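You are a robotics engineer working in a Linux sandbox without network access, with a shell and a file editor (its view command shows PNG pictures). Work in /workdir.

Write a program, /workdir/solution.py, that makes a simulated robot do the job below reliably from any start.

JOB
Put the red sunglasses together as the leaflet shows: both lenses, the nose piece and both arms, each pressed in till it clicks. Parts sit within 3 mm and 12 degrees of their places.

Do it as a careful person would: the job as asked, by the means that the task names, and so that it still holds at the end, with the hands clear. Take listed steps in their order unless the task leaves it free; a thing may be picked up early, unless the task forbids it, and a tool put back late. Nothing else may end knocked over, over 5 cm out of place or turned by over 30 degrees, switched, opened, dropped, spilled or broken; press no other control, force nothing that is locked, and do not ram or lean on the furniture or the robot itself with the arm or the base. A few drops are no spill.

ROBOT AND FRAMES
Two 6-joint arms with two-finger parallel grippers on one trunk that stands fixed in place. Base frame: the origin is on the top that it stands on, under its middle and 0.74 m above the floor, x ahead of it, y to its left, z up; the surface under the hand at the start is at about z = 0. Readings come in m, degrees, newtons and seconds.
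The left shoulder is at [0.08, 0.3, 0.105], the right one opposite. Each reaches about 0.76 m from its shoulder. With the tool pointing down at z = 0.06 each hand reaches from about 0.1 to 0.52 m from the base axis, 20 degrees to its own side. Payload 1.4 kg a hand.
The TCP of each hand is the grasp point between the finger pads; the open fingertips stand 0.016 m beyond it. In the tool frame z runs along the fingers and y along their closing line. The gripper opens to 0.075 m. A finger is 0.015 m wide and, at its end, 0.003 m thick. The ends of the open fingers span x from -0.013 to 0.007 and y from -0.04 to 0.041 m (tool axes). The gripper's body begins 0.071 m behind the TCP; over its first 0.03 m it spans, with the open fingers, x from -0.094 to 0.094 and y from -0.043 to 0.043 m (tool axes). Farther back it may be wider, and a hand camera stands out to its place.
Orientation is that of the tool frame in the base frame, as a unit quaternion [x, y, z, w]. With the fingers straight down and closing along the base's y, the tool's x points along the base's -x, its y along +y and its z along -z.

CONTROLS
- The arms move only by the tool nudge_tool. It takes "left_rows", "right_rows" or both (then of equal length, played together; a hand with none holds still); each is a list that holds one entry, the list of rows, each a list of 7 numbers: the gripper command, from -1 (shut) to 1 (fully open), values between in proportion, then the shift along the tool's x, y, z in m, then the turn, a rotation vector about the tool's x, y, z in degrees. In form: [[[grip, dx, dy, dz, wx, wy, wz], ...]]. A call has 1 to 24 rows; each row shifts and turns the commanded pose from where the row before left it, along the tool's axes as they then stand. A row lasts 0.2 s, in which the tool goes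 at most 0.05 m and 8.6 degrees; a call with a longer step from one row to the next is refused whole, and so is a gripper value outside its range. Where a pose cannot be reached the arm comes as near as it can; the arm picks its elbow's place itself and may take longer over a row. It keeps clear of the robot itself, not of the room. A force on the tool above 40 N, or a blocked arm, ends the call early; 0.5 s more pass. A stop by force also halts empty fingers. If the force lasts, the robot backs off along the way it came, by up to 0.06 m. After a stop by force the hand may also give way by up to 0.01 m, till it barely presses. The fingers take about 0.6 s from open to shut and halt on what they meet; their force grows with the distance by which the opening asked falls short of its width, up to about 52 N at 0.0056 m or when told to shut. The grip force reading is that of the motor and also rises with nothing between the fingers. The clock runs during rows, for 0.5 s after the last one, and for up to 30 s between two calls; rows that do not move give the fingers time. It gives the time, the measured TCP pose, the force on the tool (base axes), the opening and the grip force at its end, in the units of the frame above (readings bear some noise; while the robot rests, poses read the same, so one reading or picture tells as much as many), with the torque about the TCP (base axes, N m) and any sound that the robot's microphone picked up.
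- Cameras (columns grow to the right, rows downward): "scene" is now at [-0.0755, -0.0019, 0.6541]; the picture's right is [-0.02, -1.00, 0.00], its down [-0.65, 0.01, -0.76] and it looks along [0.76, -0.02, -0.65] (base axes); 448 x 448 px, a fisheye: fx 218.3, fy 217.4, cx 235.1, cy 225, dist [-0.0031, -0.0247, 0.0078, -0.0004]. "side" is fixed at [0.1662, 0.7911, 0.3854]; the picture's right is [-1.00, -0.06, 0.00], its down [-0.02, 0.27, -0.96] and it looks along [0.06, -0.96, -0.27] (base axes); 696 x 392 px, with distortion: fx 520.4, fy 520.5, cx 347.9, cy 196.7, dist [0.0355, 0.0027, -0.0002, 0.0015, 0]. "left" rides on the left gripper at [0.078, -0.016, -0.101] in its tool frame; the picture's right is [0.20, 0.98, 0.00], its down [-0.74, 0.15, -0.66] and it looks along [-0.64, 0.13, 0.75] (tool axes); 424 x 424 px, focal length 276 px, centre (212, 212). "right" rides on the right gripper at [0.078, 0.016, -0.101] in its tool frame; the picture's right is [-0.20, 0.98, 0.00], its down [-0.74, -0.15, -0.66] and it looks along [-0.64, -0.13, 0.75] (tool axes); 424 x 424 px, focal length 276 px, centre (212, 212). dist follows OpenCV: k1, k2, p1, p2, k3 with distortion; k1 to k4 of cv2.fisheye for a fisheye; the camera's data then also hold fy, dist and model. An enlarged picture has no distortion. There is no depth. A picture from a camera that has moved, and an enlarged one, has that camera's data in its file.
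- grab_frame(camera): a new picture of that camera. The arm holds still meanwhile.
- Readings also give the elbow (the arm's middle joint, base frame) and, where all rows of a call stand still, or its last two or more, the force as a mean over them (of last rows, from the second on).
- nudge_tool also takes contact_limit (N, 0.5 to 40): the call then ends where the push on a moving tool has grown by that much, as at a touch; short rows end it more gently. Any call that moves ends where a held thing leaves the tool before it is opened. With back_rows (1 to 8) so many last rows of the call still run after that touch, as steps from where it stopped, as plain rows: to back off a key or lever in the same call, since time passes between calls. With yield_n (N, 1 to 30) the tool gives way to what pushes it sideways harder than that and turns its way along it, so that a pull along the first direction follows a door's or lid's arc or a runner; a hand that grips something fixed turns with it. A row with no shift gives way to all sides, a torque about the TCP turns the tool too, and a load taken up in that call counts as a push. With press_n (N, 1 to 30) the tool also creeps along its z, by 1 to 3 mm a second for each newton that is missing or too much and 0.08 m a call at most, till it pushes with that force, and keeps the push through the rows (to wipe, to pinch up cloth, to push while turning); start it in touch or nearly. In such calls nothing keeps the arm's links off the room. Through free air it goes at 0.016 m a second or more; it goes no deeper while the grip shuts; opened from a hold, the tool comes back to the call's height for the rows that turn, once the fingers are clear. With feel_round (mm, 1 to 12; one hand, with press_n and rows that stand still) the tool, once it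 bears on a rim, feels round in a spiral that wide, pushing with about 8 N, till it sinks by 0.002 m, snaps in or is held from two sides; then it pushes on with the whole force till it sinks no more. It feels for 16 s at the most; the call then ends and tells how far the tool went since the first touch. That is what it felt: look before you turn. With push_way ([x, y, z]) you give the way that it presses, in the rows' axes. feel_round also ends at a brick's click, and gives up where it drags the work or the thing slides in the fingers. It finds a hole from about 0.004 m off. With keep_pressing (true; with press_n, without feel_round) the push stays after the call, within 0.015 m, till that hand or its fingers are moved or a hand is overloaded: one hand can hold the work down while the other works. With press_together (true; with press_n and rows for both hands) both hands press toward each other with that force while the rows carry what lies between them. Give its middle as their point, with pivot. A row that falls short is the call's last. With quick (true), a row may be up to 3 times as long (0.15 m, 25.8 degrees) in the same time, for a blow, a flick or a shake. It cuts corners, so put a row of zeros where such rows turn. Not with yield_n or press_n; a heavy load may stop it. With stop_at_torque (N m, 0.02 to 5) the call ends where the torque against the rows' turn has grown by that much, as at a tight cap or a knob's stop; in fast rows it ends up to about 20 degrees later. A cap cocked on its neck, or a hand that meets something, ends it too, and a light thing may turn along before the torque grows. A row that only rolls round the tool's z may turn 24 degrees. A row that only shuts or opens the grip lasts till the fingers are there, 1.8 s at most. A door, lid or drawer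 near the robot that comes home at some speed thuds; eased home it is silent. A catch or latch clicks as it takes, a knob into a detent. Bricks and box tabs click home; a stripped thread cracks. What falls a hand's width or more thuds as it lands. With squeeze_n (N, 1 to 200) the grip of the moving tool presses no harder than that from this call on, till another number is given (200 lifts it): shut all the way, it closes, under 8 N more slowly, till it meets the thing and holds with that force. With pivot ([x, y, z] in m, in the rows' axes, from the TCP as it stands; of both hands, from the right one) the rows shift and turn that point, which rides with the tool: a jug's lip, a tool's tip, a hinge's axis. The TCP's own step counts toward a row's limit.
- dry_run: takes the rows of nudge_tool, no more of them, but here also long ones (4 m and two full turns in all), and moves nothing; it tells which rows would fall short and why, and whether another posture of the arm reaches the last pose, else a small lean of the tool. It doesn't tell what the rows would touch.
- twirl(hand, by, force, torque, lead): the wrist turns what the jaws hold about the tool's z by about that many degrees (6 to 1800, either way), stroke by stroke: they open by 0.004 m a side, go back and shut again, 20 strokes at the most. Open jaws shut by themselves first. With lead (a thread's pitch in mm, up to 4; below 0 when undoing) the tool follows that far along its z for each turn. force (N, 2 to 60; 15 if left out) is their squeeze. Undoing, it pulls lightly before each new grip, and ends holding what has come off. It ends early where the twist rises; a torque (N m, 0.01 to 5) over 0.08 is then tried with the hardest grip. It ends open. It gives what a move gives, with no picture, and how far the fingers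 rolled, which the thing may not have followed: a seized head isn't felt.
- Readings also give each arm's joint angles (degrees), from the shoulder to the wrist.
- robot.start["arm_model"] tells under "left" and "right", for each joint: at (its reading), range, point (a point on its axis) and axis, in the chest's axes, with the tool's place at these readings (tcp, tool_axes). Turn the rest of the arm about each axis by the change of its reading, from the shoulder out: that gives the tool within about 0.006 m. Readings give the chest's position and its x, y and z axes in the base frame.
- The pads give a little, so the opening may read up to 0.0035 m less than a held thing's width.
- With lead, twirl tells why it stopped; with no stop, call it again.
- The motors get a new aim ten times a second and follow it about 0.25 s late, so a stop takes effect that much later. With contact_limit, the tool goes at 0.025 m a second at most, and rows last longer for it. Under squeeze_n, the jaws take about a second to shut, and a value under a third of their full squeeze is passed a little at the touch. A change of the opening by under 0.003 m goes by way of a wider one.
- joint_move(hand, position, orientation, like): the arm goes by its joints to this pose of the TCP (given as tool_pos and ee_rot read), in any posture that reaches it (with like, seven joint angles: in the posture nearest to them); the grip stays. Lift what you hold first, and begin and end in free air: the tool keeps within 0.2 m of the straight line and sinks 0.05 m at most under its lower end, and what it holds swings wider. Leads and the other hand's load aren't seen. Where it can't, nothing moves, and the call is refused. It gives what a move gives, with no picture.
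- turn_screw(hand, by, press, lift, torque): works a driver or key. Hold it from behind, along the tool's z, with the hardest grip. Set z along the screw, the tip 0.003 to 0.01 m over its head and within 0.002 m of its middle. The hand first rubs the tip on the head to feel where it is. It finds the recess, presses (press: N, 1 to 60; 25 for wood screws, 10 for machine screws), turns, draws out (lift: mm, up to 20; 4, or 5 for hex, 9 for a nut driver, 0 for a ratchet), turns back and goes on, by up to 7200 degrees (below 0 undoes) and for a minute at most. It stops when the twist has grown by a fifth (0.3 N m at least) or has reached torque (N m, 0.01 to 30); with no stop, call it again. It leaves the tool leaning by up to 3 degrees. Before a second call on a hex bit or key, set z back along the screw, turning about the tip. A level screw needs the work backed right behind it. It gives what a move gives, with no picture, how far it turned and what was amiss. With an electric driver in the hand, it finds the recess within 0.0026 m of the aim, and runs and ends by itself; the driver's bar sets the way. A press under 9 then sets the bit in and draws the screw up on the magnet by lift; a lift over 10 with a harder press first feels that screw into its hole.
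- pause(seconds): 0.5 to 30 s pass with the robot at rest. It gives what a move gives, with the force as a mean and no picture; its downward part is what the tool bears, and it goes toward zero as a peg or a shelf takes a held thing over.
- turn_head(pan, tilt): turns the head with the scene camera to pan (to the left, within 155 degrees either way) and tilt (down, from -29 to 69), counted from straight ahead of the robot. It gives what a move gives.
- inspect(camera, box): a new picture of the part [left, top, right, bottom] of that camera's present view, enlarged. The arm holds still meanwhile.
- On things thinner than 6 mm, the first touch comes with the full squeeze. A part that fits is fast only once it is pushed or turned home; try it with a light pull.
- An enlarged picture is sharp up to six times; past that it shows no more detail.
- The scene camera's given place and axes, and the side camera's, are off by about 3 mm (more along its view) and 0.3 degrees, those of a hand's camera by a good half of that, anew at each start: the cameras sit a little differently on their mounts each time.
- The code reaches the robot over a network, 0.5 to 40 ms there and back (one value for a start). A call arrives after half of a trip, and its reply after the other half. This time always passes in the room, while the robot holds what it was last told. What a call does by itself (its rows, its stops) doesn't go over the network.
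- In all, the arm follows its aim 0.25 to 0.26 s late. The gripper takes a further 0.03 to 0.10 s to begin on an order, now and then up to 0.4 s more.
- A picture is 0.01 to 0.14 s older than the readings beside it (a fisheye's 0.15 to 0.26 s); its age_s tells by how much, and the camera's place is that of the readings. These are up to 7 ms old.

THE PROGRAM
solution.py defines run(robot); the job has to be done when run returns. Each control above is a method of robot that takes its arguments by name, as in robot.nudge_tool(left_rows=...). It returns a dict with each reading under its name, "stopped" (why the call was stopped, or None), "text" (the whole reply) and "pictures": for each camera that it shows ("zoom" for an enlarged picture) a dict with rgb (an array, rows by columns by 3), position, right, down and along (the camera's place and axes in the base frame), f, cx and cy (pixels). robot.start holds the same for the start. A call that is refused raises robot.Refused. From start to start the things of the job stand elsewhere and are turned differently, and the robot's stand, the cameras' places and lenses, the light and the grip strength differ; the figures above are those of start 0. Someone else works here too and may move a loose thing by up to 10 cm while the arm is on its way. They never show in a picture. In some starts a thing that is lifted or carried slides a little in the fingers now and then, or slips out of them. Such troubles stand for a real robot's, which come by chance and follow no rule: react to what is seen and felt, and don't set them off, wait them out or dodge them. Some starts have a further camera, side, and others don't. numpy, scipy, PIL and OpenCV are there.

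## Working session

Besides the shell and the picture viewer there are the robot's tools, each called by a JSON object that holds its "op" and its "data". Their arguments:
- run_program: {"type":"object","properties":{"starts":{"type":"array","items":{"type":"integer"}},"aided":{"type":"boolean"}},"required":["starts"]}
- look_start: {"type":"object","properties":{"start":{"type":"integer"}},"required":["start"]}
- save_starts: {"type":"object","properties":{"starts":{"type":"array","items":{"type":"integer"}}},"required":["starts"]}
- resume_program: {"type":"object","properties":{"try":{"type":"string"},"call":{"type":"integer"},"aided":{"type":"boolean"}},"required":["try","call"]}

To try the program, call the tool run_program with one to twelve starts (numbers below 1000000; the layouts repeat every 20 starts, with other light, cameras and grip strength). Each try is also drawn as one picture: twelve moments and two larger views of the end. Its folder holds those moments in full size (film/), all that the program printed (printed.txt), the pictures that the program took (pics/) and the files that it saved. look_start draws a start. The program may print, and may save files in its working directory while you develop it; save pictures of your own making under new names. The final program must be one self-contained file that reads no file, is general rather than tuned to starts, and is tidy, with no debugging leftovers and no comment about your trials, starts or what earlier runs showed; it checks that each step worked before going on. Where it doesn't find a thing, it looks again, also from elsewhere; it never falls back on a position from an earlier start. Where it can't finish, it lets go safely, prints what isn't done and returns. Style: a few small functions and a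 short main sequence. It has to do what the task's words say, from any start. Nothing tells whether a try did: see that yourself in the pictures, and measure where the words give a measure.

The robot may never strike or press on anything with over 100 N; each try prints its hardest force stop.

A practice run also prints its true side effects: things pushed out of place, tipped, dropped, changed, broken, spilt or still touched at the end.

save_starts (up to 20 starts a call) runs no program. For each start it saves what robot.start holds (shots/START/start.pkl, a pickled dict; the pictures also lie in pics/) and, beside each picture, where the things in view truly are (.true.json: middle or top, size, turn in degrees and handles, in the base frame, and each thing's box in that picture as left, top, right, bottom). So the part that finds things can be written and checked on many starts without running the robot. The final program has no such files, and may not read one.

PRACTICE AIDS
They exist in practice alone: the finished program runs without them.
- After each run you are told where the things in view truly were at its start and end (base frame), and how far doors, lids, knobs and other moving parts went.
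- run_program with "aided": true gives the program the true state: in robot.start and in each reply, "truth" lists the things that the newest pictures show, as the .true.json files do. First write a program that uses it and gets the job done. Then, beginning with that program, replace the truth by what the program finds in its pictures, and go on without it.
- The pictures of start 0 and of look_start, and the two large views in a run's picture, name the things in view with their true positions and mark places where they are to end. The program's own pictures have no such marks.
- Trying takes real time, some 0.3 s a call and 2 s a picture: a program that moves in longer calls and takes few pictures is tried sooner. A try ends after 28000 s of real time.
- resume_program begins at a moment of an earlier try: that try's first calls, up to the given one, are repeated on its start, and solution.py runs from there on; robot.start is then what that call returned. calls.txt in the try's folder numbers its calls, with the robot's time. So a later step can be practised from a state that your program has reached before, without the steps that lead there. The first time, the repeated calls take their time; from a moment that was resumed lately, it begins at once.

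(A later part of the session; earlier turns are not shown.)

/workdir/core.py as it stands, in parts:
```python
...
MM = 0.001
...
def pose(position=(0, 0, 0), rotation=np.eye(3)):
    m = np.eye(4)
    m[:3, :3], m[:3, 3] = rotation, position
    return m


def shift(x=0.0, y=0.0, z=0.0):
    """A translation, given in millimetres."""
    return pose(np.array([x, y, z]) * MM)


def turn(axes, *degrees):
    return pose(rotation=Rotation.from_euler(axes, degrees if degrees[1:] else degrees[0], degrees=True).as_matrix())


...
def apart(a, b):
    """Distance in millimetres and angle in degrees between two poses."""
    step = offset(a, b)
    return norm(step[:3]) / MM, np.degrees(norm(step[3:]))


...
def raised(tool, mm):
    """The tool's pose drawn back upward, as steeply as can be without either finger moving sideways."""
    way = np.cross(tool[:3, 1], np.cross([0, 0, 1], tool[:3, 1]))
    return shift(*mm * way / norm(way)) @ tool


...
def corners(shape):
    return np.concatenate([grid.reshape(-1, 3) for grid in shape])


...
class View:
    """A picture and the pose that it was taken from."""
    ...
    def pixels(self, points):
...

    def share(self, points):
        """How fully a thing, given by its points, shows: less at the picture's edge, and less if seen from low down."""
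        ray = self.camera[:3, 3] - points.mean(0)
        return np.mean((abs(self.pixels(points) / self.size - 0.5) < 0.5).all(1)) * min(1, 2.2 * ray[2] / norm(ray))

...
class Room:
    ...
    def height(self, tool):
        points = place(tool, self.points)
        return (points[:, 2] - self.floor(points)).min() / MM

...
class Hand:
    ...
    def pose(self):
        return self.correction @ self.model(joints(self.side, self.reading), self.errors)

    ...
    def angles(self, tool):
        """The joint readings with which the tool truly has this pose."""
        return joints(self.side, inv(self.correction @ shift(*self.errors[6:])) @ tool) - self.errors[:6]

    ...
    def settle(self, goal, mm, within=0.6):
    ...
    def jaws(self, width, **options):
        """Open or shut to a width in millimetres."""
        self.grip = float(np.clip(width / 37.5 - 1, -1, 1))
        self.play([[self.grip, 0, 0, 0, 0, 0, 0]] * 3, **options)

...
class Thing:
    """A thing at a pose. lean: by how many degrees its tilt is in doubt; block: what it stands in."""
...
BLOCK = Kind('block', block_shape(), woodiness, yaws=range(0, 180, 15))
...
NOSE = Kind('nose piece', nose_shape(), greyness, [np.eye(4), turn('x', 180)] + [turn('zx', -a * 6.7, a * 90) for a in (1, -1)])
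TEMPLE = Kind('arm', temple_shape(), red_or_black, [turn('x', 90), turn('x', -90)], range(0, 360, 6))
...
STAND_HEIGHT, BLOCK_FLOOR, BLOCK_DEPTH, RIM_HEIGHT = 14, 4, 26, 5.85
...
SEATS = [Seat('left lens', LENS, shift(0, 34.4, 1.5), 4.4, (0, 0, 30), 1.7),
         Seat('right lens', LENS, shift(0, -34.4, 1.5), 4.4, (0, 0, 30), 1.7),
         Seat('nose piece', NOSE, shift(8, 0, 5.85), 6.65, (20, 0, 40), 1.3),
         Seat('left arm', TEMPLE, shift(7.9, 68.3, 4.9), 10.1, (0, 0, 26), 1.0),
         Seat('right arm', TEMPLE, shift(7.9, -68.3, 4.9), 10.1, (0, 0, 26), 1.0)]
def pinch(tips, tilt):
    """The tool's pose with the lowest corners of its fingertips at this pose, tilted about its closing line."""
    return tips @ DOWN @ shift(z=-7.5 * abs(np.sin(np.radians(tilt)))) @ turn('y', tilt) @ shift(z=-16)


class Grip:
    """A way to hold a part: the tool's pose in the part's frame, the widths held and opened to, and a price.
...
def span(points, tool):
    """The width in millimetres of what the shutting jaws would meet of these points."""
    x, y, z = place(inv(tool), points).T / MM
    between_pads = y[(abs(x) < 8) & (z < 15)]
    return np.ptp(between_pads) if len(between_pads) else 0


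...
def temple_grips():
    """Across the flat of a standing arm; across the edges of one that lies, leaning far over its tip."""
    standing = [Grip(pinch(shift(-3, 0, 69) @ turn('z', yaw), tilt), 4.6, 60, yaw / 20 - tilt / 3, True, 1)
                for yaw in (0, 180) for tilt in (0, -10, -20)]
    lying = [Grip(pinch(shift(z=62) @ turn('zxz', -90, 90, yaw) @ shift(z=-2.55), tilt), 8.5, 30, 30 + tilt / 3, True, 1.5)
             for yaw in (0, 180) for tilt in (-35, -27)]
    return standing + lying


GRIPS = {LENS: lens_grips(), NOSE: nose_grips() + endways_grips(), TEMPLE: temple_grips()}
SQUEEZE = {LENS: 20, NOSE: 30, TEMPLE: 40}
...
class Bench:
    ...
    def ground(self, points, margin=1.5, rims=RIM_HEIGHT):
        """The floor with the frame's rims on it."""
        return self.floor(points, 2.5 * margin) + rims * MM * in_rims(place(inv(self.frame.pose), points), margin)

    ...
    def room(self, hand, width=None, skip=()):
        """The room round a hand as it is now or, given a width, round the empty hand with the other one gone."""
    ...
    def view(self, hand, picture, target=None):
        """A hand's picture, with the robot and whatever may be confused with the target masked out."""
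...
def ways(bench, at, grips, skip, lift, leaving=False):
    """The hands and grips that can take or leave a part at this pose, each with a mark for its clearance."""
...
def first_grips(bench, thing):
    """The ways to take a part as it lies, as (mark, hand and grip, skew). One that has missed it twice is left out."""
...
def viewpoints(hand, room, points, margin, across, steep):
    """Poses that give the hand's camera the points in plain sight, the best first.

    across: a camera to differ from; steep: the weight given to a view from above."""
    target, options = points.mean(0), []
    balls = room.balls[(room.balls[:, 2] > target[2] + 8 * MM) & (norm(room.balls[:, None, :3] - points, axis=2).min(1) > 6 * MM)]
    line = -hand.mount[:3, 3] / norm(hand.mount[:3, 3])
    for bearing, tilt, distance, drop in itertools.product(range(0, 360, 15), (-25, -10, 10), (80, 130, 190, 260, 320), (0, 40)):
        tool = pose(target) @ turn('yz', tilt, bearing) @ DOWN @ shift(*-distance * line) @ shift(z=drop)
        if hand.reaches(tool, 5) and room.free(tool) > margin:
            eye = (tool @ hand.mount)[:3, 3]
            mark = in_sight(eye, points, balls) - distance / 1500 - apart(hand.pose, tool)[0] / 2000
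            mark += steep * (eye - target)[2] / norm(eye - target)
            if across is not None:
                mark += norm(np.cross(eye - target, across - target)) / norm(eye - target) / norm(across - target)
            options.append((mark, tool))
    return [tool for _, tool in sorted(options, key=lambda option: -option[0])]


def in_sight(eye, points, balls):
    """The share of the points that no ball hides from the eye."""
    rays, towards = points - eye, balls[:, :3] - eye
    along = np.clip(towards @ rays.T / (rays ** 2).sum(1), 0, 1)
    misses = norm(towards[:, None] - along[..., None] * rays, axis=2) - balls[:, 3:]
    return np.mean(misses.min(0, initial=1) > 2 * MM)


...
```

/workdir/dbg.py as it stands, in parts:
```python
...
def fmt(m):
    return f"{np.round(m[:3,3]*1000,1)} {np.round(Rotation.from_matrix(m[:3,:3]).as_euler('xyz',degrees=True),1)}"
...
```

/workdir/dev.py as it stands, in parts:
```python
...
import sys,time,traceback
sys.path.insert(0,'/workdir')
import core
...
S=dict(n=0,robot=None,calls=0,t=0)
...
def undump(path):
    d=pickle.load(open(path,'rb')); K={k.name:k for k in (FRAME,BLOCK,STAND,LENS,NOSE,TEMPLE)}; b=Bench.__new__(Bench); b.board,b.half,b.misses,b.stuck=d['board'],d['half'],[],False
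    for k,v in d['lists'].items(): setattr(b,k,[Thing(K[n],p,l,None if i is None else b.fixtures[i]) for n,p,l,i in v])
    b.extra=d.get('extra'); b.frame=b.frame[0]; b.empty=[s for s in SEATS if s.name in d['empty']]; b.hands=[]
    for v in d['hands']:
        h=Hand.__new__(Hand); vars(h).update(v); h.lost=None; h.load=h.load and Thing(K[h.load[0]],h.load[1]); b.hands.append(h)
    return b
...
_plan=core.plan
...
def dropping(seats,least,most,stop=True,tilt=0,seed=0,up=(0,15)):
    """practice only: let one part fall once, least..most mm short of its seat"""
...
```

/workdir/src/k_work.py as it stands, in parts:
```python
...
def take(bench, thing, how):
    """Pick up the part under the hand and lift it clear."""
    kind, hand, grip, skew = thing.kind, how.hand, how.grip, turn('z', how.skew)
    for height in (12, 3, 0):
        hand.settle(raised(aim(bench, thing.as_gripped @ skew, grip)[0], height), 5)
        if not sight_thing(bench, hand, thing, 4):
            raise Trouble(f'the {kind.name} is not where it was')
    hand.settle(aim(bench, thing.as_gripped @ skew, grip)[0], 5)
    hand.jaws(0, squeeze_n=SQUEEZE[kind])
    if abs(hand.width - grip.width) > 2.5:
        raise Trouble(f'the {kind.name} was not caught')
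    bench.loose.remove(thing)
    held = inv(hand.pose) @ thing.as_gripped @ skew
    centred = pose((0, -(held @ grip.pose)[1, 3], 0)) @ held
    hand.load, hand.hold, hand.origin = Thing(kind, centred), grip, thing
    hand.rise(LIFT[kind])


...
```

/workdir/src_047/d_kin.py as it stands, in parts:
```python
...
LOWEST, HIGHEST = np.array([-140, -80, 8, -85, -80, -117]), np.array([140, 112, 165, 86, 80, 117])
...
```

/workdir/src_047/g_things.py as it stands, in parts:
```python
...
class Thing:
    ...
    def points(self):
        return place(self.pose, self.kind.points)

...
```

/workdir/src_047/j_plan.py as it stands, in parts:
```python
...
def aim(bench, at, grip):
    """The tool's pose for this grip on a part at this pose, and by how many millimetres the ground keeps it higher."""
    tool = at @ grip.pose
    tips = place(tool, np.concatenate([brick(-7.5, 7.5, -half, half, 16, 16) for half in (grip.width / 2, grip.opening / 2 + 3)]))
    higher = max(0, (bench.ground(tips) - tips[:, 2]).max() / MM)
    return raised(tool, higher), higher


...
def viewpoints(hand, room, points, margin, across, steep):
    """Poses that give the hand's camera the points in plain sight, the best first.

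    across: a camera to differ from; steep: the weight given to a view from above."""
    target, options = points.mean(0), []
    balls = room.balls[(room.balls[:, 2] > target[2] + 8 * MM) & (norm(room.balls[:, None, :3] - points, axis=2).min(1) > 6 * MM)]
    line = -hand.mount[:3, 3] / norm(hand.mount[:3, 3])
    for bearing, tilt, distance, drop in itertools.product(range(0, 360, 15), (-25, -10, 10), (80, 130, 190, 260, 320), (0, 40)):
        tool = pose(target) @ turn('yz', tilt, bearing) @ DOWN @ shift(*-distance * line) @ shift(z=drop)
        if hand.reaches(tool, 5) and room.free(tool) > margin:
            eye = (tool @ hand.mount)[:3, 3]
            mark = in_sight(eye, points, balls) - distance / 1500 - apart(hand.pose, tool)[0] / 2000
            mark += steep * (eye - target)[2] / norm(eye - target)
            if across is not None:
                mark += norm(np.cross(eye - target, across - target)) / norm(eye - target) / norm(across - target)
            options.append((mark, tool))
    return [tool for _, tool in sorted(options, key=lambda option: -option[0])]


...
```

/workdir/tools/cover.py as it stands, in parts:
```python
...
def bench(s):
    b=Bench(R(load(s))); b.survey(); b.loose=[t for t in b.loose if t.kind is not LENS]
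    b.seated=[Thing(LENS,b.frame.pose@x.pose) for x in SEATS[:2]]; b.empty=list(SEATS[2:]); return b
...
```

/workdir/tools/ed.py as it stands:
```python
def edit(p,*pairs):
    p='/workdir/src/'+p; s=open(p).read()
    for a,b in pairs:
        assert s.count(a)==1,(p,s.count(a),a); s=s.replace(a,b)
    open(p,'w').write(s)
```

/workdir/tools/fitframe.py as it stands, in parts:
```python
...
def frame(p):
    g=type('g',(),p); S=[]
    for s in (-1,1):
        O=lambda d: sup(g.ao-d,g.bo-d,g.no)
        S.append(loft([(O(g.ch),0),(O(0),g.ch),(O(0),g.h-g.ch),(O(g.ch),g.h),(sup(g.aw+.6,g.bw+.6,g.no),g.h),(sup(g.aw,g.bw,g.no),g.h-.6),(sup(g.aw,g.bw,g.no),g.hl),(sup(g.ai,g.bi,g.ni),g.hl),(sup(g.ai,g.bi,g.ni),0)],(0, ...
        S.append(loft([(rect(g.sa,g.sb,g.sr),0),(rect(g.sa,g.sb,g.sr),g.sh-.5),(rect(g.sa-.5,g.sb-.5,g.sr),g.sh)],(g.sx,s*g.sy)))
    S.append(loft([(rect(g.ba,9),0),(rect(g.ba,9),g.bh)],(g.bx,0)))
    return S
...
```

```bash
cd /workdir && cat > /tmp/armplan.py <<'E'
import sys; sys.path.insert(0,'/workdir')
import dev; from dev import *; from core import *
for s in (184,185,186,189,190):
    b=dev.undump(f'runs/049_start{s}/noplan.pkl'); seat=b.empty[0]
    t=next(t for t in b.loose if t.kind is TEMPLE and not t.block); G=GRIPS[TEMPLE]
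    print(s,seat.name,fmt(t.pose))
    print('  takes',[(w[0].name[0],G.index(w[1]),round(m)) for m,w,sk in first_grips(b,t)])
    low=[t,b.frame]+[o for o in b.seated if o.kind is NOSE]; mouth=b.frame.pose@seat.pose@shift(z=seat.entry)
    print('  finals',[(h.name[0],G.index(g),round(m)) for (h,g),m in ways(b,mouth,[g for g in G if g.final],low,seat.clear[2]).items()])
    for i,g in enumerate(G[6:],6):
        tool=mouth@g.pose; print('   ',i,fmt(tool),[np.round(h.angles(tool)) for h in b.hands])
    if s==185: break
print(LOWEST,HIGHEST)
E
python3 /tmp/armplan.py; cat src/d_kin.py
```

```text
184 left arm [281.7 155.7  11. ] [-90.1  -0.    6.8]
  takes []
  finals [('l', 0, -11), ('l', 1, -11), ('l', 2, -11), ('l', 8, -11), ('l', 9, -14)]
    6 [282.8 124.   94.3] [180.  -55.   90.4] [array([-55.,  51.,  70., 112.,  26., -23.]), array([  51.,   14.,  127.,  -11.,   31., -156.])]
    7 [282.8 123.8  92.3] [180.  -63.   90.4] [array([-56.,  57.,  67., 118.,  29., -18.]), array([  50.,   18.,  133.,  -29.,   35., -160.])]
    8 [282.6 153.7  94.3] [-180.   -55.   -89.6] [array([  4.,   2., 136.,  50., -56.,  82.]), array([ 71.,  81.,   0., 149., -17.,  10.])]
    9 [282.6 154.   92.4] [-180.   -63.   -89.6] [array([  6.,   8., 137.,  49., -64.,  77.]), array([ 72.,  84.,   0., 155., -18.,   7.])]
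185 right arm [303.1 -71.3  10.8] [-90.    0.  105.2]
  takes [('l', 6, -53), ('l', 7, -56), ('r', 6, -49), ('r', 7, -52)]
  finals [('l', 1, -15), ('l', 2, -15), ('r', 1, -13), ('r', 2, -13)]
    6 [281.8 -63.2  94.2] [-179.7  -55.    89.9] [array([-68.,  80.,  -0., 150.,  18., -13.]), array([  17.,   -3.,  142.,   19.,   53., -117.])]
    7 [281.8 -63.5  92.3] [-179.6  -63.    89.8] [array([-68.,  84.,  -0., 155.,  19., -10.]), array([  16.,    0.,  147.,    6.,   61., -121.])]
    8 [281.7 -33.5  94.2] [179.7 -55.  -89.6] [array([-39.,   2., 140.,  -7., -40., 145.]), array([ 61.,  79.,   1., 153., -21.,  19.])]
    9 [281.7 -33.2  92.3] [179.6 -63.  -89.5] [array([-38.,   6., 146., -25., -45., 150.]), array([ 62.,  83.,   1., 158., -23.,  15.])]
[-140  -80    8  -85  -80 -117] [140 112 165  86  80 117]


# ---------------------------------------------------------------- the robot's build

WRIST = shift(43.3, 0, 166.7)
UPPER_ARM, FOREARM, ELBOW_BEND, WRIST_LINK = 264.0, 252.2, 13.76, 73.8
LOWEST, HIGHEST = np.array([-140, -80, 8, -85, -80, -117]), np.array([140, 112, 165, 86, 80, 117])


def links(side, q):
    """Poses of the shoulder, the elbow, the wrist and the tool at these joint angles."""
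    shoulder = shift(60, 300 * side, 105) @ turn('z', q[0]) @ shift(20)
    elbow = shoulder @ turn('y', q[1]) @ shift(z=UPPER_ARM)
    wrist = elbow @ turn('y', q[2] - ELBOW_BEND) @ shift(z=FOREARM) @ turn('y', q[3] + ELBOW_BEND) @ shift(z=WRIST_LINK)
    return shoulder, elbow, wrist, wrist @ turn('XZ', -q[4], -q[5]) @ WRIST


def joints(side, tool):
    """The joint angles that put the tool at this pose."""
    x, y, z = (tool @ inv(WRIST))[:3, 3] / MM - [60, 300 * side, 105]
    swing = np.degrees(np.arctan2(y, x))
    pitch, lean, roll = Rotation.from_matrix((turn('z', -swing) @ tool @ DOWN)[:3, :3]).as_euler('YXZ', degrees=True)
    out = np.hypot(x, y) - 20 + WRIST_LINK * np.sin(np.radians(pitch))
    up = z + WRIST_LINK * np.cos(np.radians(pitch))
    bend = np.arccos(np.clip((out ** 2 + up ** 2 - UPPER_ARM ** 2 - FOREARM ** 2) / (2 * UPPER_ARM * FOREARM), -1, 1))
    lift = np.degrees(np.arctan2(out, up) - np.arctan2(FOREARM * np.sin(bend), UPPER_ARM + FOREARM * np.cos(bend)))
    bend = np.degrees(bend) + ELBOW_BEND * (bend > 0)
    return np.array([swing, lift, bend, 180 + pitch - lift - bend, lean, roll])
```

```bash
cd /workdir && python3 - <<'E'
import sys; sys.path.insert(0,'tools')
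from ed import edit
edit('k_work.py',
("""    hand.settle(aim(bench, thing.as_gripped @ skew, grip)[0], 5)
    hand.jaws(0, squeeze_n=SQUEEZE[kind])
    if abs(hand.width - grip.width) > 2.5:
""","""    for height in (0, 1.5, 3):
        hand.settle(raised(aim(bench, thing.as_gripped @ skew, grip)[0], height), 5)
        hand.jaws(0, squeeze_n=SQUEEZE[kind])
        if hand.width < grip.width + 2.5:
            break
        hand.jaws(grip.opening)
    if abs(hand.width - grip.width) > 2.5:
"""),
('''    """Pick up the part under the hand and lift it clear."""''','''    """Pick up the part under the hand and lift it clear. Jaws that catch on something under it try again a little higher."""'''))
edit('j_plan.py',("(bench.ground(tips) - tips[:, 2])","(bench.ground(tips, rims=RIM_HEIGHT + 0.8) - tips[:, 2])"))
E
sh tools/build.sh; python3 tools/lint.py
cat > /tmp/armplan.py <<'E'
import sys; sys.path.insert(0,'/workdir')
import dev; from dev import *; from core import *
b=dev.undump('runs/049_start185/noplan.pkl'); F0=b.frame.pose
G={(face,cam,t):Grip(pinch(shift(z=62)@turn('zxz',-90 if face>0 else 90,90,0)@turn('z',0)@shift(z=-2.55),t),8.5,30,0,True,1.5) for face in (1,) for cam in (0,) for t in (0,)}
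for g in GRIPS[TEMPLE][6:]: print(np.round(g.pose[:3,:3],2).T.tolist(), np.round(g.pose[:3,3]*1000,1))
print([np.round(r[:3,:3],1).tolist() for r in TEMPLE.rests])
def grip(rest,yaw,tilt,z=62):
    at=rest@shift(z=z); return Grip(inv(rest)@pinch(pose((*at[:2,3],0.3*MM))@turn('z',yaw),tilt),8.5,30,0,True,1.5)
for ri,rest in enumerate(TEMPLE.rests):
  for yaw in (90,-90):
    for tilt in (-42,-35,-27,27,33):
        g=grip(rest,yaw,tilt); 
        if g.pose[2,2]>0: continue
        row=''
        for si in (3,4):
            for fx,fy in itertools.product((224,274),(-80,-30,20,70)):
                b.frame.pose=shift(fx,fy,8); b.loose=[]; b.fixtures=[Thing(BLOCK,b.frame.pose@shift(80,y)) for y in (140,-140)]
                b.seated=[Thing(s.kind,b.frame.pose@s.pose) for s in SEATS[:si]]; seat=SEATS[si]
                if si==3: b.loose=[Thing(TEMPLE,b.frame.pose@shift(80,-140,4))]
                w=ways(b,b.frame.pose@seat.pose@shift(z=seat.entry),[g],[b.frame]+b.seated[2:3],26)
                row+=(''.join(h.name[0] for h,_ in w) or '.').ljust(2)
            row+=' | '
        print(ri,yaw,tilt,np.round(g.pose[:3,2],2),'height',round(b.room(b.hands[0],30).height(shift(300,0,8)@rest@g.pose),1),row)
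E
python3 /tmp/armplan.py
```

```text
undefined set()
unused set()
unused attrs set()
lines 1534 long 0
[[-0.0, 0.57, 0.82], [1.0, 0.0, 0.0], [0.0, 0.82, -0.57]] [ -0.  -14.9  71.2]
[[-0.0, 0.45, 0.89], [1.0, 0.0, 0.0], [0.0, 0.89, -0.45]] [ -0.  -15.1  69.3]
[[0.0, -0.57, 0.82], [-1.0, 0.0, 0.0], [-0.0, -0.82, -0.57]] [ 0.  14.9 71.2]
[[0.0, -0.45, 0.89], [-1.0, 0.0, 0.0], [-0.0, -0.89, -0.45]] [ 0.  15.1 69.3]
[[[1.0, 0.0, 0.0], [0.0, 0.0, -1.0], [0.0, 1.0, 0.0]], [[1.0, 0.0, 0.0], [0.0, 0.0, 1.0], [0.0, -1.0, 0.0]]]
0 90 -42 [ 0.   -0.74 -0.67] height -0.0 . . l l . . l l  | . . . . . . . .  | 
0 90 -35 [ 0.   -0.82 -0.57] height 0.0 . . l l . . l l  | . . . . . . . .  | 
0 90 -27 [ 0.   -0.89 -0.45] height 0.1 . . l . . . l l  | . . . . . . . .  | 
0 -90 27 [-0.   -0.89 -0.45] height 0.1 l l l l l l l l  | . . . . . . . .  | 
0 -90 33 [-0.   -0.84 -0.54] height 0.0 l l l l l l l l  | . . . . . . . .  | 
1 90 27 [-0.    0.89 -0.45] height 0.1 r r r r r r r r  | r r r r r r r r  | 
1 90 33 [-0.    0.84 -0.54] height 0.0 r r r r r r r r  | r r r r r r r r  | 
1 -90 -42 [ 0.    0.74 -0.67] height -0.0 . . . . . . . .  | r r . . r r . .  | 
1 -90 -35 [ 0.    0.82 -0.57] height 0.0 . . . . . . . .  | r r . . r r . .  | 
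1 -90 -27 [ 0.    0.89 -0.45] height 0.1 . . . . . . . .  | . r . . r r . .  | 
```

```bash
cd /workdir && python3 - <<'E'
import sys; sys.path.insert(0,'tools')
from ed import edit
edit('g_things.py',
('''    """Across the flat of a standing arm; across the edges of one that lies, leaning far over its tip."""''',
 '''    """Across the flat of a standing arm; across the edges of one that lies, leaning over its tip if it is to be stood up."""'''),
("""    lying = [Grip(pinch(shift(z=62) @ turn('zxz', -90, 90, yaw) @ shift(z=-2.55), tilt), 8.5, 30, 30 + tilt / 3, True, 1.5)
             for yaw in (0, 180) for tilt in (-35, -27)]
""","""    lying = [Grip(pinch(shift(z=62) @ turn('zxz', face, 90, yaw) @ shift(z=-2.55), tilt), 9, 30, price, True, 1.5)
             for face in (0, 180) for yaw in (90, -90) for tilt, price in ((0, 10), (-40, 10), (-30, 15), (31, 40))]
"""))
edit('f_route.py',
("""            mark = in_sight(eye, points, balls) - distance / 1500 - apart(hand.pose, tool)[0] / 2000
""","""            framed = View(hand.picture, tool @ hand.mount).framed(points)
            mark = in_sight(eye, points, balls) * framed - distance / 1500 - apart(hand.pose, tool)[0] / 2000
"""))
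edit('c_sight.py',
("""    def share(self, points):
""","""    def framed(self, points):
        return np.mean((abs(self.pixels(points) / self.size - 0.5) < 0.5).all(1))

    def share(self, points):
"""),
("np.mean((abs(self.pixels(points) / self.size - 0.5) < 0.5).all(1)) * min(1, 2.2","self.framed(points) * min(1, 2.2"))
E
sh tools/build.sh; python3 tools/lint.py; grep -n "def turn" -A3 core.py; cat src/h_survey.py | sed -n 30,90p
cat > /tmp/armplan.py <<'E'
import sys,time; sys.path.insert(0,'/workdir')
import dev; from dev import *; from core import *
G=GRIPS[TEMPLE]
for r in TEMPLE.rests: print([(i,round((r@g.pose)[2,2],2),round(span(corners(TEMPLE.shape),g.pose),1)) for i,g in enumerate(G) if (r@g.pose)[2,2]<-.4])
for s in (184,185,186,189,190):
    b=dev.undump(f'runs/049_start{s}/noplan.pkl'); dev.S['bench']=b; seat=b.empty[0]
    t=next(t for t in b.loose if t.kind is TEMPLE and not t.block); t0=time.time()
    print(s,seat.name,fmt(t.pose),'takes',[(w[0].name[0],G.index(w[1]),round(m)) for m,w,sk in first_grips(b,t)])
    try: p=dev._plan(b,t,seat); 
    except Trouble as e: print(e)
    print(round(time.time()-t0))
E
python3 /tmp/armplan.py
```

```text
undefined set()
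unused set()
unused attrs set()
lines 1534 long 0
41:def turn(axes, *degrees):
42-    return pose(rotation=Rotation.from_euler(axes, degrees if degrees[1:] else degrees[0], degrees=True).as_matrix())
43-
44-
    middle, _, angle = cv2.minAreaRect((edge[:, :2] / MM).astype(np.float32))
    board = shift(*middle, BOARD_TOP / MM) @ turn('z', (angle + 45) % 90 - 45)
    return board, abs(place(inv(board), edge)[:, :2]).max(0)


def blobs(view, kind, level):
    """The middles of the patches of about this kind's size that stand out by its colour."""
    size = int(2.4 * min(kind.radius, 35) * view.scale(pose(view.on_level(view.size / 2, level))))
    colour = (blueness if kind is NOSE else kind.tint)(view.rgb).astype(np.float32)
    patches = (cv2.morphologyEx(colour, cv2.MORPH_TOPHAT, np.ones((size, size))) > 0.6) & ~view.hidden
    patches = cv2.morphologyEx(patches.astype(np.uint8), cv2.MORPH_OPEN, np.ones((3, 3)))
    _, _, sizes, middles = cv2.connectedComponentsWithStats(patches)
    spots = view.on_level(middles[1:], level)
    return [spot for spot, area in zip(spots, sizes[1:, cv2.CC_STAT_AREA])
            if view.depth(spot) > 0 and 0.06 < area / (kind.radius * view.scale(pose(spot))) ** 2 < 4]


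def recognise(view, kind, spot, level, close):
    """The pose in which a thing of this kind, lying on this level near the spot, best explains the view, and how well.

    In a close view it may also lean or lie higher."""
    view, results = view.crop(spot, 2 * kind.radius + 10), []
    tilts = [np.eye(4)] + [turn('zxz', -bearing, lean, bearing) for bearing in range(0, 360, 45) if close for lean in LEANS[kind]]
    doubt, reaches = ((8, 8, 6, 8, 8, 10), (3, 2, 1.5, 1, 0.7, 0.7)) if close else ((5, 5, 0.2, 0.5, 0.5, 10), (3, 2, 1.5, 1.5))

    def grounded(m, middle):
        height = (place(m, kind.middle) - place(m, kind.points).min(0))[2]
        return pose(view.on_level(view.pixels(middle), level + height) - place(m, kind.middle)) @ m

    for rest in kind.rests:
        guesses = [grounded(tilt @ turn('z', yaw) @ rest, spot) for tilt in tilts for yaw in kind.yaws]
        tint = Thing(kind, guesses[0]).tint
        for guess in slide(kind.shape, tint, guesses, [view], 0.6 * kind.radius)[:6 if close else 3]:
            m, quality = fit(kind.shape, tint, grounded(guess, place(guess, kind.middle)), [view], doubt, reaches)
            results.append((m, quality - 0.08 * (rest is not kind.rests[0])))
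    m, quality = max(results, key=lambda result: result[1])
    m = right_way_round(view, m) if close and kind is NOSE else m
    return grounded(m, place(m, kind.middle)) if place(m, kind.points)[:, 2].min() < level + 2.5 * MM else m, quality


def right_way_round(view, m):
    """A nose piece's outline hardly tells its ends apart: go by whether the end in sight shows the hole."""
    flip = shift(z=14) @ turn('x', 180)
    eye = place(inv(m), view.camera[:3, 3])
    facing = m if eye[2] > 0 else m @ flip
    circles = [place(facing, np.insert(oval(r, r), 2, 14, 1) * MM) for r in (1.2, 4.3)]
    hole, ring = (np.median(sample(view.rgb[..., 1], view.pixels(circle))) for circle in circles)
    return m if abs(eye[2]) < 0.35 * norm(eye) else facing @ flip if hole < 0.7 * ring else facing


def standing_arm(view, block):
    """The arm that stands in this block, if there is one."""
    shape, foot = temple_shape(BLOCK_DEPTH), block.pose @ shift(z=BLOCK_FLOOR)
    view = view.crop(place(foot, TEMPLE.middle), 90)
    fits = [fit(shape, TEMPLE.tint, foot @ turn('z', yaw), [view], (1, 1, 0.2, 2, 2, 1), (6, 4, 2.5, 2.5), axes=foot)
            for yaw in (0, 180)]
    m, quality = max(fits, key=lambda result: result[1])
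    return Thing(TEMPLE, m, block=block) if quality > 0.45 else None
[(9, np.float64(-0.52), np.float64(85.0)), (11, np.float64(-0.64), np.float64(136.0)), (12, np.float64(-0.5), np.float64(136.0)), (15, np.float64(-0.64), np.float64(85.0)), (16, np.float64(-0.5), np.float64(85.0)), (21, np.float64(-0.52), np.float64(136.0))]
[(7, np.float64(-0.64), np.float64(85.0)), (8, np.float64(-0.5), np.float64(85.0)), (13, np.float64(-0.52), np.float64(136.0)), (17, np.float64(-0.52), np.float64(85.0)), (19, np.float64(-0.64), np.float64(136.0)), (20, np.float64(-0.5), np.float64(136.0))]
184 left arm [281.7 155.7  11. ] [-90.1  -0.    6.8] takes []
no way to take the left arm
0
185 right arm [303.1 -71.3  10.8] [-90.    0.  105.2] takes []
no way to take the right arm
0
186 left arm [313.6  79.7  11. ] [-90.   -0.   -1.9] takes []
no way to take the left arm
0
189 right arm [236.7 -61.1  17.4] [ 93.4   1.2 -84.7] takes []
no way to take the right arm
0
190 right arm [287.9 -76.3  21.7] [ 95.5   4.3 -73.6] takes []
no way to take the right arm
0Traceback (most recent call last):
  File "<stdin>", line 11, in <module>
  File "/workdir/tools/ed.py", line 4, in edit
    assert s.count(a)==1,(p,s.count(a),a); s=s.replace(a,b)
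           ^^^^^^^^^^^^^
AssertionError: ('/workdir/src/f_route.py', 0, '            mark = in_sight(eye, points, balls) - distance / 1500 - apart(hand.pose, tool)[0] / 2000\n')
```

```bash
cd /workdir && python3 - <<'E'
import sys; sys.path.insert(0,'tools')
from ed import edit
edit('g_things.py',
("""    lying = [Grip(pinch(shift(z=62) @ turn('zxz', face, 90, yaw) @ shift(z=-2.55), tilt), 9, 30, price, True, 1.5)
             for face in (0, 180) for yaw in (90, -90) for tilt, price in ((0, 10), (-40, 10), (-30, 15), (31, 40))]
""","""    lying = [Grip(inv(rest) @ pinch(shift(*(rest @ shift(z=62))[:2, 3] / MM, 0.3) @ turn('z', yaw), tilt), 9, 30, price, True, 1.5)
             for rest in TEMPLE.rests for yaw in (90, -90) for tilt, price in ((0, 10), (-40, 10), (-30, 15), (31, 40))]
"""))
edit('j_plan.py',
("""            mark = in_sight(eye, points, balls) - distance / 1500 - apart(hand.pose, tool)[0] / 2000
""","""            view.camera = tool @ hand.mount
            mark = in_sight(eye, points, balls) * view.framed(points) - distance / 1500 - apart(hand.pose, tool)[0] / 2000
"""),
("""    target, options = points.mean(0), []
""","""    target, view, options = points.mean(0), View(hand.picture), []
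"""))
edit('c_sight.py',
("""    def share(self, points):
""","""    def framed(self, points):
        return np.mean((abs(self.pixels(points) / self.size - 0.5) < 0.5).all(1))

    def share(self, points):
"""),
("np.mean((abs(self.pixels(points) / self.size - 0.5) < 0.5).all(1)) * min(1, 2.2","self.framed(points) * min(1, 2.2"))
E
sh tools/build.sh; python3 tools/lint.py
sed -i 's/try: p=dev._plan(b,t,seat); /try: p=dev._plan(b,t,seat); print("  ",p.hand.name,G.index(p.grip),p.stop is not None and fmt(p.stop))/' /tmp/armplan.py; python3 /tmp/armplan.py | sed 's/np.float64//g'
```

```text
undefined set()
unused set()
unused attrs set()
lines 1538 long 0
[(6, (-1.0), 0), (7, (-0.77), 0), (8, (-0.87), 0), (9, (-0.86), 0), (10, (-1.0), 0), (11, (-0.77), 0), (12, (-0.87), 0), (13, (-0.86), 0)]
[(14, (-1.0), 0), (15, (-0.77), 0), (16, (-0.87), 0), (17, (-0.86), 0), (18, (-1.0), 0), (19, (-0.77), 0), (20, (-0.87), 0), (21, (-0.86), 0)]
184 left arm [281.7 155.7  11. ] [-90.1  -0.    6.8] takes []
no way to take the left arm
0
185 right arm [303.1 -71.3  10.8] [-90.    0.  105.2] takes [('l', 14, -44), ('l', 17, -74), ('l', 18, -44), ('l', 19, -44), ('l', 20, -49), ('r', 18, -41), ('r', 19, -41), ('r', 20, -46)]
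[0 t0] plan right grip 20 skew 0 at [303.1 -71.3  10.8] [-90.    0.  105.2] stop [494.7 -27.3  10.8] [-90.   0.  60.]
   right 20 [494.7 -27.3  10.8] [-90.   0.  60.]
3
186 left arm [313.6  79.7  11. ] [-90.   -0.   -1.9] takes [('l', 14, -45), ('l', 17, -74), ('l', 19, -34)]
[0 t0] plan left grip 19 skew 0 at [313.6  79.7  11. ] [-90.   -0.   -1.9] stop [494.6 -70.8  10.8] [-90.    0.   60.3]
   left 19 [494.6 -70.8  10.8] [-90.    0.   60.3]
3
189 right arm [236.7 -61.1  17.4] [ 93.4   1.2 -84.7] takes [('l', 6, -25), ('l', 7, -25), ('l', 8, -30), ('l', 9, -64), ('l', 10, -25), ('l', 12, -30), ('r', 6, -22), ('r', 9, -61), ('r', 10, -22)]
no way to take the right arm
3
190 right arm [287.9 -76.3  21.7] [ 95.5   4.3 -73.6] takes []
no way to take the right arm
0
```

```bash
cd /workdir && python3 - <<'E'
import sys; sys.path.insert(0,'tools')
from ed import edit
edit('g_things.py',
("""    lying = [Grip(inv(rest) @ pinch(shift(*(rest @ shift(z=62))[:2, 3] / MM, 0.3) @ turn('z', yaw), tilt), 9, 30, price, True, 1.5)
             for rest in TEMPLE.rests for yaw in (90, -90) for tilt, price in ((0, 10), (-40, 10), (-30, 15), (31, 40))]
""","""    lying = [Grip(shift(z=along) @ inv(rest) @ pinch(pose(rest[:3, 3] * [1, 1, 0]) @ shift(z=0.3) @ turn('z', yaw), tilt),
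                  13 - along / 16, 24, price, True, 1.5)
             for rest in TEMPLE.rests for yaw in (90, -90)
             for along, tilt, price in ((62, 0, 10), (40, 0, 20), (84, 0, 20), (62, -40, 10), (62, -30, 15), (62, 31, 40))]
"""))
E
sh tools/build.sh; python3 tools/lint.py; python3 /tmp/armplan.py | sed 's/np.float64//g' | grep -v "^\["
cat > /tmp/sol_armdrop.py <<'E'
import sys; sys.path.insert(0,'/workdir')
import core
from dev import dropping
_g=core.get_bearings; N=[0]
def g(b):
    N[0]+=len(b.empty)<3
    if N[0]>3: raise ValueError('enough')
    _g(b)
core.get_bearings=g
run=dropping(['left arm','right arm'],10,70,stop=True,tilt=3,up=(0,10))
E
cp /tmp/sol_armdrop.py solution.py; python3 -c "import solution"
```

```text
undefined set()
unused set()
unused attrs set()
lines 1540 long 0
184 left arm [281.7 155.7  11. ] [-90.1  -0.    6.8] takes [('l', 25, -40)]
   left 25 [427.  118.2  10.8] [-90.   0. 180.]
3
185 right arm [303.1 -71.3  10.8] [-90.    0.  105.2] takes [('l', 18, -34), ('l', 19, -43), ('l', 20, -44), ('l', 23, -64), ('l', 24, -34), ('l', 25, -45), ('l', 26, -44), ('l', 27, -34), ('l', 28, -39), ('r', 24, -30), ('r', 25, -41), ('r', 26, -40), ('r', 27, -30), ('r', 28, -35)]
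   right 28 [494.7 -27.3  10.8] [-90.   0.  60.]
3
186 left arm [313.6  79.7  11. ] [-90.   -0.   -1.9] takes [('l', 18, -45), ('l', 20, -33), ('l', 23, -69), ('l', 27, -34)]
   left 27 [494.6 -70.8  10.8] [-90.    0.   60.3]
3
189 right arm [236.7 -61.1  17.4] [ 93.4   1.2 -84.7] takes [('l', 6, -25), ('l', 7, -39), ('l', 8, -35), ('l', 9, -25), ('l', 10, -30), ('l', 11, -64), ('l', 12, -25), ('l', 13, -35), ('l', 14, -37), ('l', 16, -30), ('r', 6, -22), ('r', 7, -35), ('r', 8, -32), ('r', 11, -61), ('r', 12, -22), ('r', 13, -32), ('r', 14, -34)]
no way to take the right arm
4
190 right arm [287.9 -76.3  21.7] [ 95.5   4.3 -73.6] takes [('l', 12, -50), ('l', 13, -60), ('l', 14, -41), ('l', 17, -70), ('r', 6, -47), ('r', 7, -45), ('r', 8, -45), ('r', 9, -35), ('r', 10, -41)]
no way to take the right arm
3
```

{"op": "run_program", "data": {"starts": [184,185,186,187,189,190]}}

```text
start 184: the program ran to its end; ended at 653 s after 397 calls; force stops 0; side effects: none; picture: runs/050_start184/film.png
truly, at the start (base frame, m): dark lens middle [0.244, 0.22, 0.024], turned -90.0 degrees; sunglasses arm middle [0.347, 0.212, 0.08], turned -90.0 degrees; dark lens middle [0.244, -0.08, 0.024], turned -90.0 degrees; sunglasses arm middle [0.347, -0.068, 0.08], turned -90.0 degrees; nose piece middle [0.39, -0.159, 0.015], turned -42.0 degrees; green work board middle [0.334, 0.07, 0.019], turned -90.0 degrees; sunglasses frame middle [0.274, 0.07, 0.016], turned -90.0 degrees; leaflet middle [0.631, 0.044, 0.133], turned -88.0 degrees
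truly, at the end (base frame, m): dark lens middle [0.273, 0.105, 0.012], turned -90.0 degrees; sunglasses arm middle [0.274, 0.139, 0.081], turned -90.0 degrees; dark lens middle [0.273, 0.036, 0.012], turned -90.0 degrees; sunglasses arm middle [0.23, -0.039, 0.013], turned -92.0 degrees; nose piece middle [0.274, 0.071, 0.021], turned -91.0 degrees; green work board middle [0.334, 0.07, 0.019], turned -90.0 degrees; sunglasses frame middle [0.273, 0.07, 0.016], turned -90.0 degrees; leaflet middle [0.631, 0.044, 0.133], turned -88.0 degrees
DROPPED right arm [ 28.62 -42.92  29.37] [ 0.1  1.6 -1.7]
Setback: no arm is to be seen.
Setback: no arm is to be seen.
Setback: the arm was not caught.
    if N[0]>3: raise ValueError('enough')
ValueError: enough
calls 397 t 653.5 cpu 199

start 185: the program ran to its end; ended at 388 s after 276 calls; force stops 0; side effects: none; picture: runs/050_start185/film.png
truly, at the start (base frame, m): dark lens middle [0.244, 0.17, 0.024], turned -90.0 degrees; sunglasses arm middle [0.347, 0.162, 0.08], turned -90.0 degrees; dark lens middle [0.244, -0.13, 0.024], turned -90.0 degrees; sunglasses arm middle [0.347, -0.118, 0.08], turned -90.0 degrees; leaflet middle [0.627, 0.129, 0.133], turned -92.0 degrees; green work board middle [0.334, 0.02, 0.019], turned -90.0 degrees; sunglasses frame middle [0.274, 0.02, 0.016], turned -90.0 degrees
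truly, at the end (base frame, m): dark lens middle [0.274, 0.054, 0.012], turned -90.0 degrees; sunglasses arm middle [0.205, 0.102, 0.011], turned -97.0 degrees; dark lens middle [0.274, -0.015, 0.012], turned -91.0 degrees; sunglasses arm middle [0.347, -0.118, 0.08], turned -90.0 degrees; sunglasses frame middle [0.274, 0.019, 0.016], turned -90.0 degrees; green work board middle [0.334, 0.02, 0.019], turned -90.0 degrees; leaflet middle [0.627, 0.129, 0.133], turned -92.0 degrees
DROPPED left arm [10.43  8.21 27.44] [-2.  -0.7  5.6]
Setback: the arm is not where it was.
Setback: the arm is not where it was.
Setback: the arm was not caught.
    if N[0]>3: raise ValueError('enough')
ValueError: enough
calls 276 t 388.2 cpu 123

start 186: the program ran to its end; ended at 837 s after 440 calls; force stops 0; side effects: none; picture: runs/050_start186/film.png
truly, at the start (base frame, m): dark lens middle [0.244, 0.12, 0.024], turned -90.0 degrees; sunglasses arm middle [0.347, 0.112, 0.08], turned -90.0 degrees; dark lens middle [0.244, -0.18, 0.024], turned -90.0 degrees; sunglasses arm middle [0.347, -0.168, 0.08], turned -90.0 degrees; nose piece middle [0.417, 0.093, 0.015], turned 151.0 degrees; green work board middle [0.334, -0.03, 0.019], turned -90.0 degrees; sunglasses frame middle [0.274, -0.03, 0.016], turned -90.0 degrees; leaflet middle [0.628, -0.026, 0.133], turned -87.0 degrees; folded grey t-shirt middle [0.15, 0.648, 0.029], turned -89.0 degrees
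truly, at the end (base frame, m): dark lens middle [0.274, 0.005, 0.012], turned -90.0 degrees; sunglasses arm middle [0.275, 0.039, 0.081], turned -90.0 degrees; dark lens middle [0.274, -0.064, 0.012], turned -90.0 degrees; sunglasses arm middle [0.221, -0.13, 0.021], turned 102.0 degrees; nose piece middle [0.275, -0.03, 0.021], turned -90.0 degrees; sunglasses frame middle [0.274, -0.03, 0.016], turned -90.0 degrees; green work board middle [0.334, -0.03, 0.019], turned -90.0 degrees; leaflet middle [0.628, -0.026, 0.133], turned -87.0 degrees
DROPPED right arm [ 17.46 -13.79  34.56] [-2.5 -2.  -0.1]
Setback: no way to take the right arm.
Setback: no way to take the right arm.
Setback: no way to take the right arm.
    if N[0]>3: raise ValueError('enough')
ValueError: enough
calls 440 t 837.4 cpu 323

start 187: the program ran to its end; ended at 798 s after 422 calls; force stops 0; side effects: none; picture: runs/050_start187/film.png
truly, at the start (base frame, m): dark lens middle [0.244, 0.17, 0.024], turned -90.0 degrees; sunglasses arm middle [0.347, 0.162, 0.08], turned -90.0 degrees; dark lens middle [0.244, -0.13, 0.024], turned -90.0 degrees; sunglasses arm middle [0.347, -0.118, 0.08], turned -90.0 degrees; nose piece middle [0.396, -0.176, 0.015], turned -179.0 degrees; green work board middle [0.334, 0.02, 0.019], turned -90.0 degrees; sunglasses frame middle [0.274, 0.02, 0.016], turned -90.0 degrees; leaflet middle [0.617, -0.024, 0.133], turned -89.0 degrees
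truly, at the end (base frame, m): dark lens middle [0.274, 0.054, 0.012], turned -91.0 degrees; sunglasses arm middle [0.226, 0.108, 0.012], turned -87.0 degrees; dark lens middle [0.273, -0.015, 0.012], turned -91.0 degrees; sunglasses arm middle [0.347, -0.118, 0.08], turned -90.0 degrees; nose piece middle [0.274, 0.02, 0.021], turned -91.0 degrees; sunglasses frame middle [0.273, 0.019, 0.016], turned -90.0 degrees; green work board middle [0.334, 0.02, 0.019], turned -90.0 degrees; leaflet middle [0.617, -0.024, 0.133], turned -89.0 degrees
DROPPED left arm [24.15 22.9  35.59] [-2.5  2.3 -3.7]
Setback: the arm is not where it was.
Setback: no arm is to be seen.
Setback: the arm is not where it was.
    if N[0]>3: raise ValueError('enough')
ValueError: enough
calls 422 t 797.9 cpu 312

start 189: the program ran to its end; ended at 495 s after 340 calls; force stops 0; side effects: none; picture: runs/050_start189/film.png
truly, at the start (base frame, m): dark lens middle [0.194, 0.17, 0.024], turned -90.0 degrees; sunglasses arm middle [0.297, 0.162, 0.08], turned -90.0 degrees; dark lens middle [0.194, -0.13, 0.024], turned -90.0 degrees; sunglasses arm middle [0.297, -0.118, 0.08], turned -90.0 degrees; nose piece middle [0.346, 0.186, 0.015], turned -154.0 degrees; leaflet middle [0.58, -0.068, 0.133], turned -89.0 degrees; green work board middle [0.284, 0.02, 0.019], turned -90.0 degrees; sunglasses frame middle [0.224, 0.02, 0.016], turned -90.0 degrees
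truly, at the end (base frame, m): dark lens middle [0.223, 0.055, 0.012], turned -91.0 degrees; sunglasses arm middle [0.166, 0.083, 0.011], turned -74.0 degrees; dark lens middle [0.222, -0.014, 0.012], turned -91.0 degrees; sunglasses arm middle [0.224, 0.089, 0.081], turned -91.0 degrees; nose piece middle [0.224, 0.02, 0.021], turned -91.0 degrees; leaflet middle [0.58, -0.068, 0.133], turned -89.0 degrees; green work board middle [0.284, 0.02, 0.019], turned -90.0 degrees; sunglasses frame middle [0.223, 0.02, 0.016], turned -91.0 degrees
Setback: the nose piece is not where it was.
DROPPED left arm [ 7.7   3.64 33.57] [-2.  -0.4 -6.9]
calls 340 t 494.7 cpu 122

start 190: the program ran to its end; ended at 555 s after 417 calls; force stops 0; side effects: none; picture: runs/050_start190/film.png
truly, at the start (base frame, m): dark lens middle [0.244, 0.17, 0.024], turned -90.0 degrees; sunglasses arm middle [0.347, 0.162, 0.08], turned -90.0 degrees; dark lens middle [0.244, -0.13, 0.024], turned -90.0 degrees; sunglasses arm middle [0.347, -0.118, 0.08], turned -90.0 degrees; nose piece middle [0.296, -0.153, 0.015], turned 92.0 degrees; green work board middle [0.334, 0.02, 0.019], turned -90.0 degrees; sunglasses frame middle [0.274, 0.02, 0.016], turned -90.0 degrees; leaflet middle [0.627, 0.05, 0.133], turned -91.0 degrees
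truly, at the end (base frame, m): dark lens middle [0.275, 0.056, 0.012], turned -87.0 degrees; sunglasses arm middle [0.274, 0.095, 0.081], turned -88.0 degrees; dark lens middle [0.278, -0.013, 0.012], turned -88.0 degrees; sunglasses arm middle [0.347, -0.118, 0.08], turned -90.0 degrees; nose piece middle [0.277, 0.022, 0.021], turned -86.0 degrees; sunglasses frame middle [0.276, 0.022, 0.016], turned -88.0 degrees; green work board middle [0.334, 0.02, 0.019], turned -90.0 degrees; leaflet middle [0.627, 0.05, 0.133], turned -91.0 degrees
DROPPED left arm [12.46  9.18 33.53] [-0.4  1.2 11.4]
Setback: the arm is not where it was.
Setback: row 4 steps farther than a row can; nothing moved.
Setback: the arm slipped out.
    if N[0]>3: raise ValueError('enough')
ValueError: enough
calls 416 t 555.4 cpu 121
```

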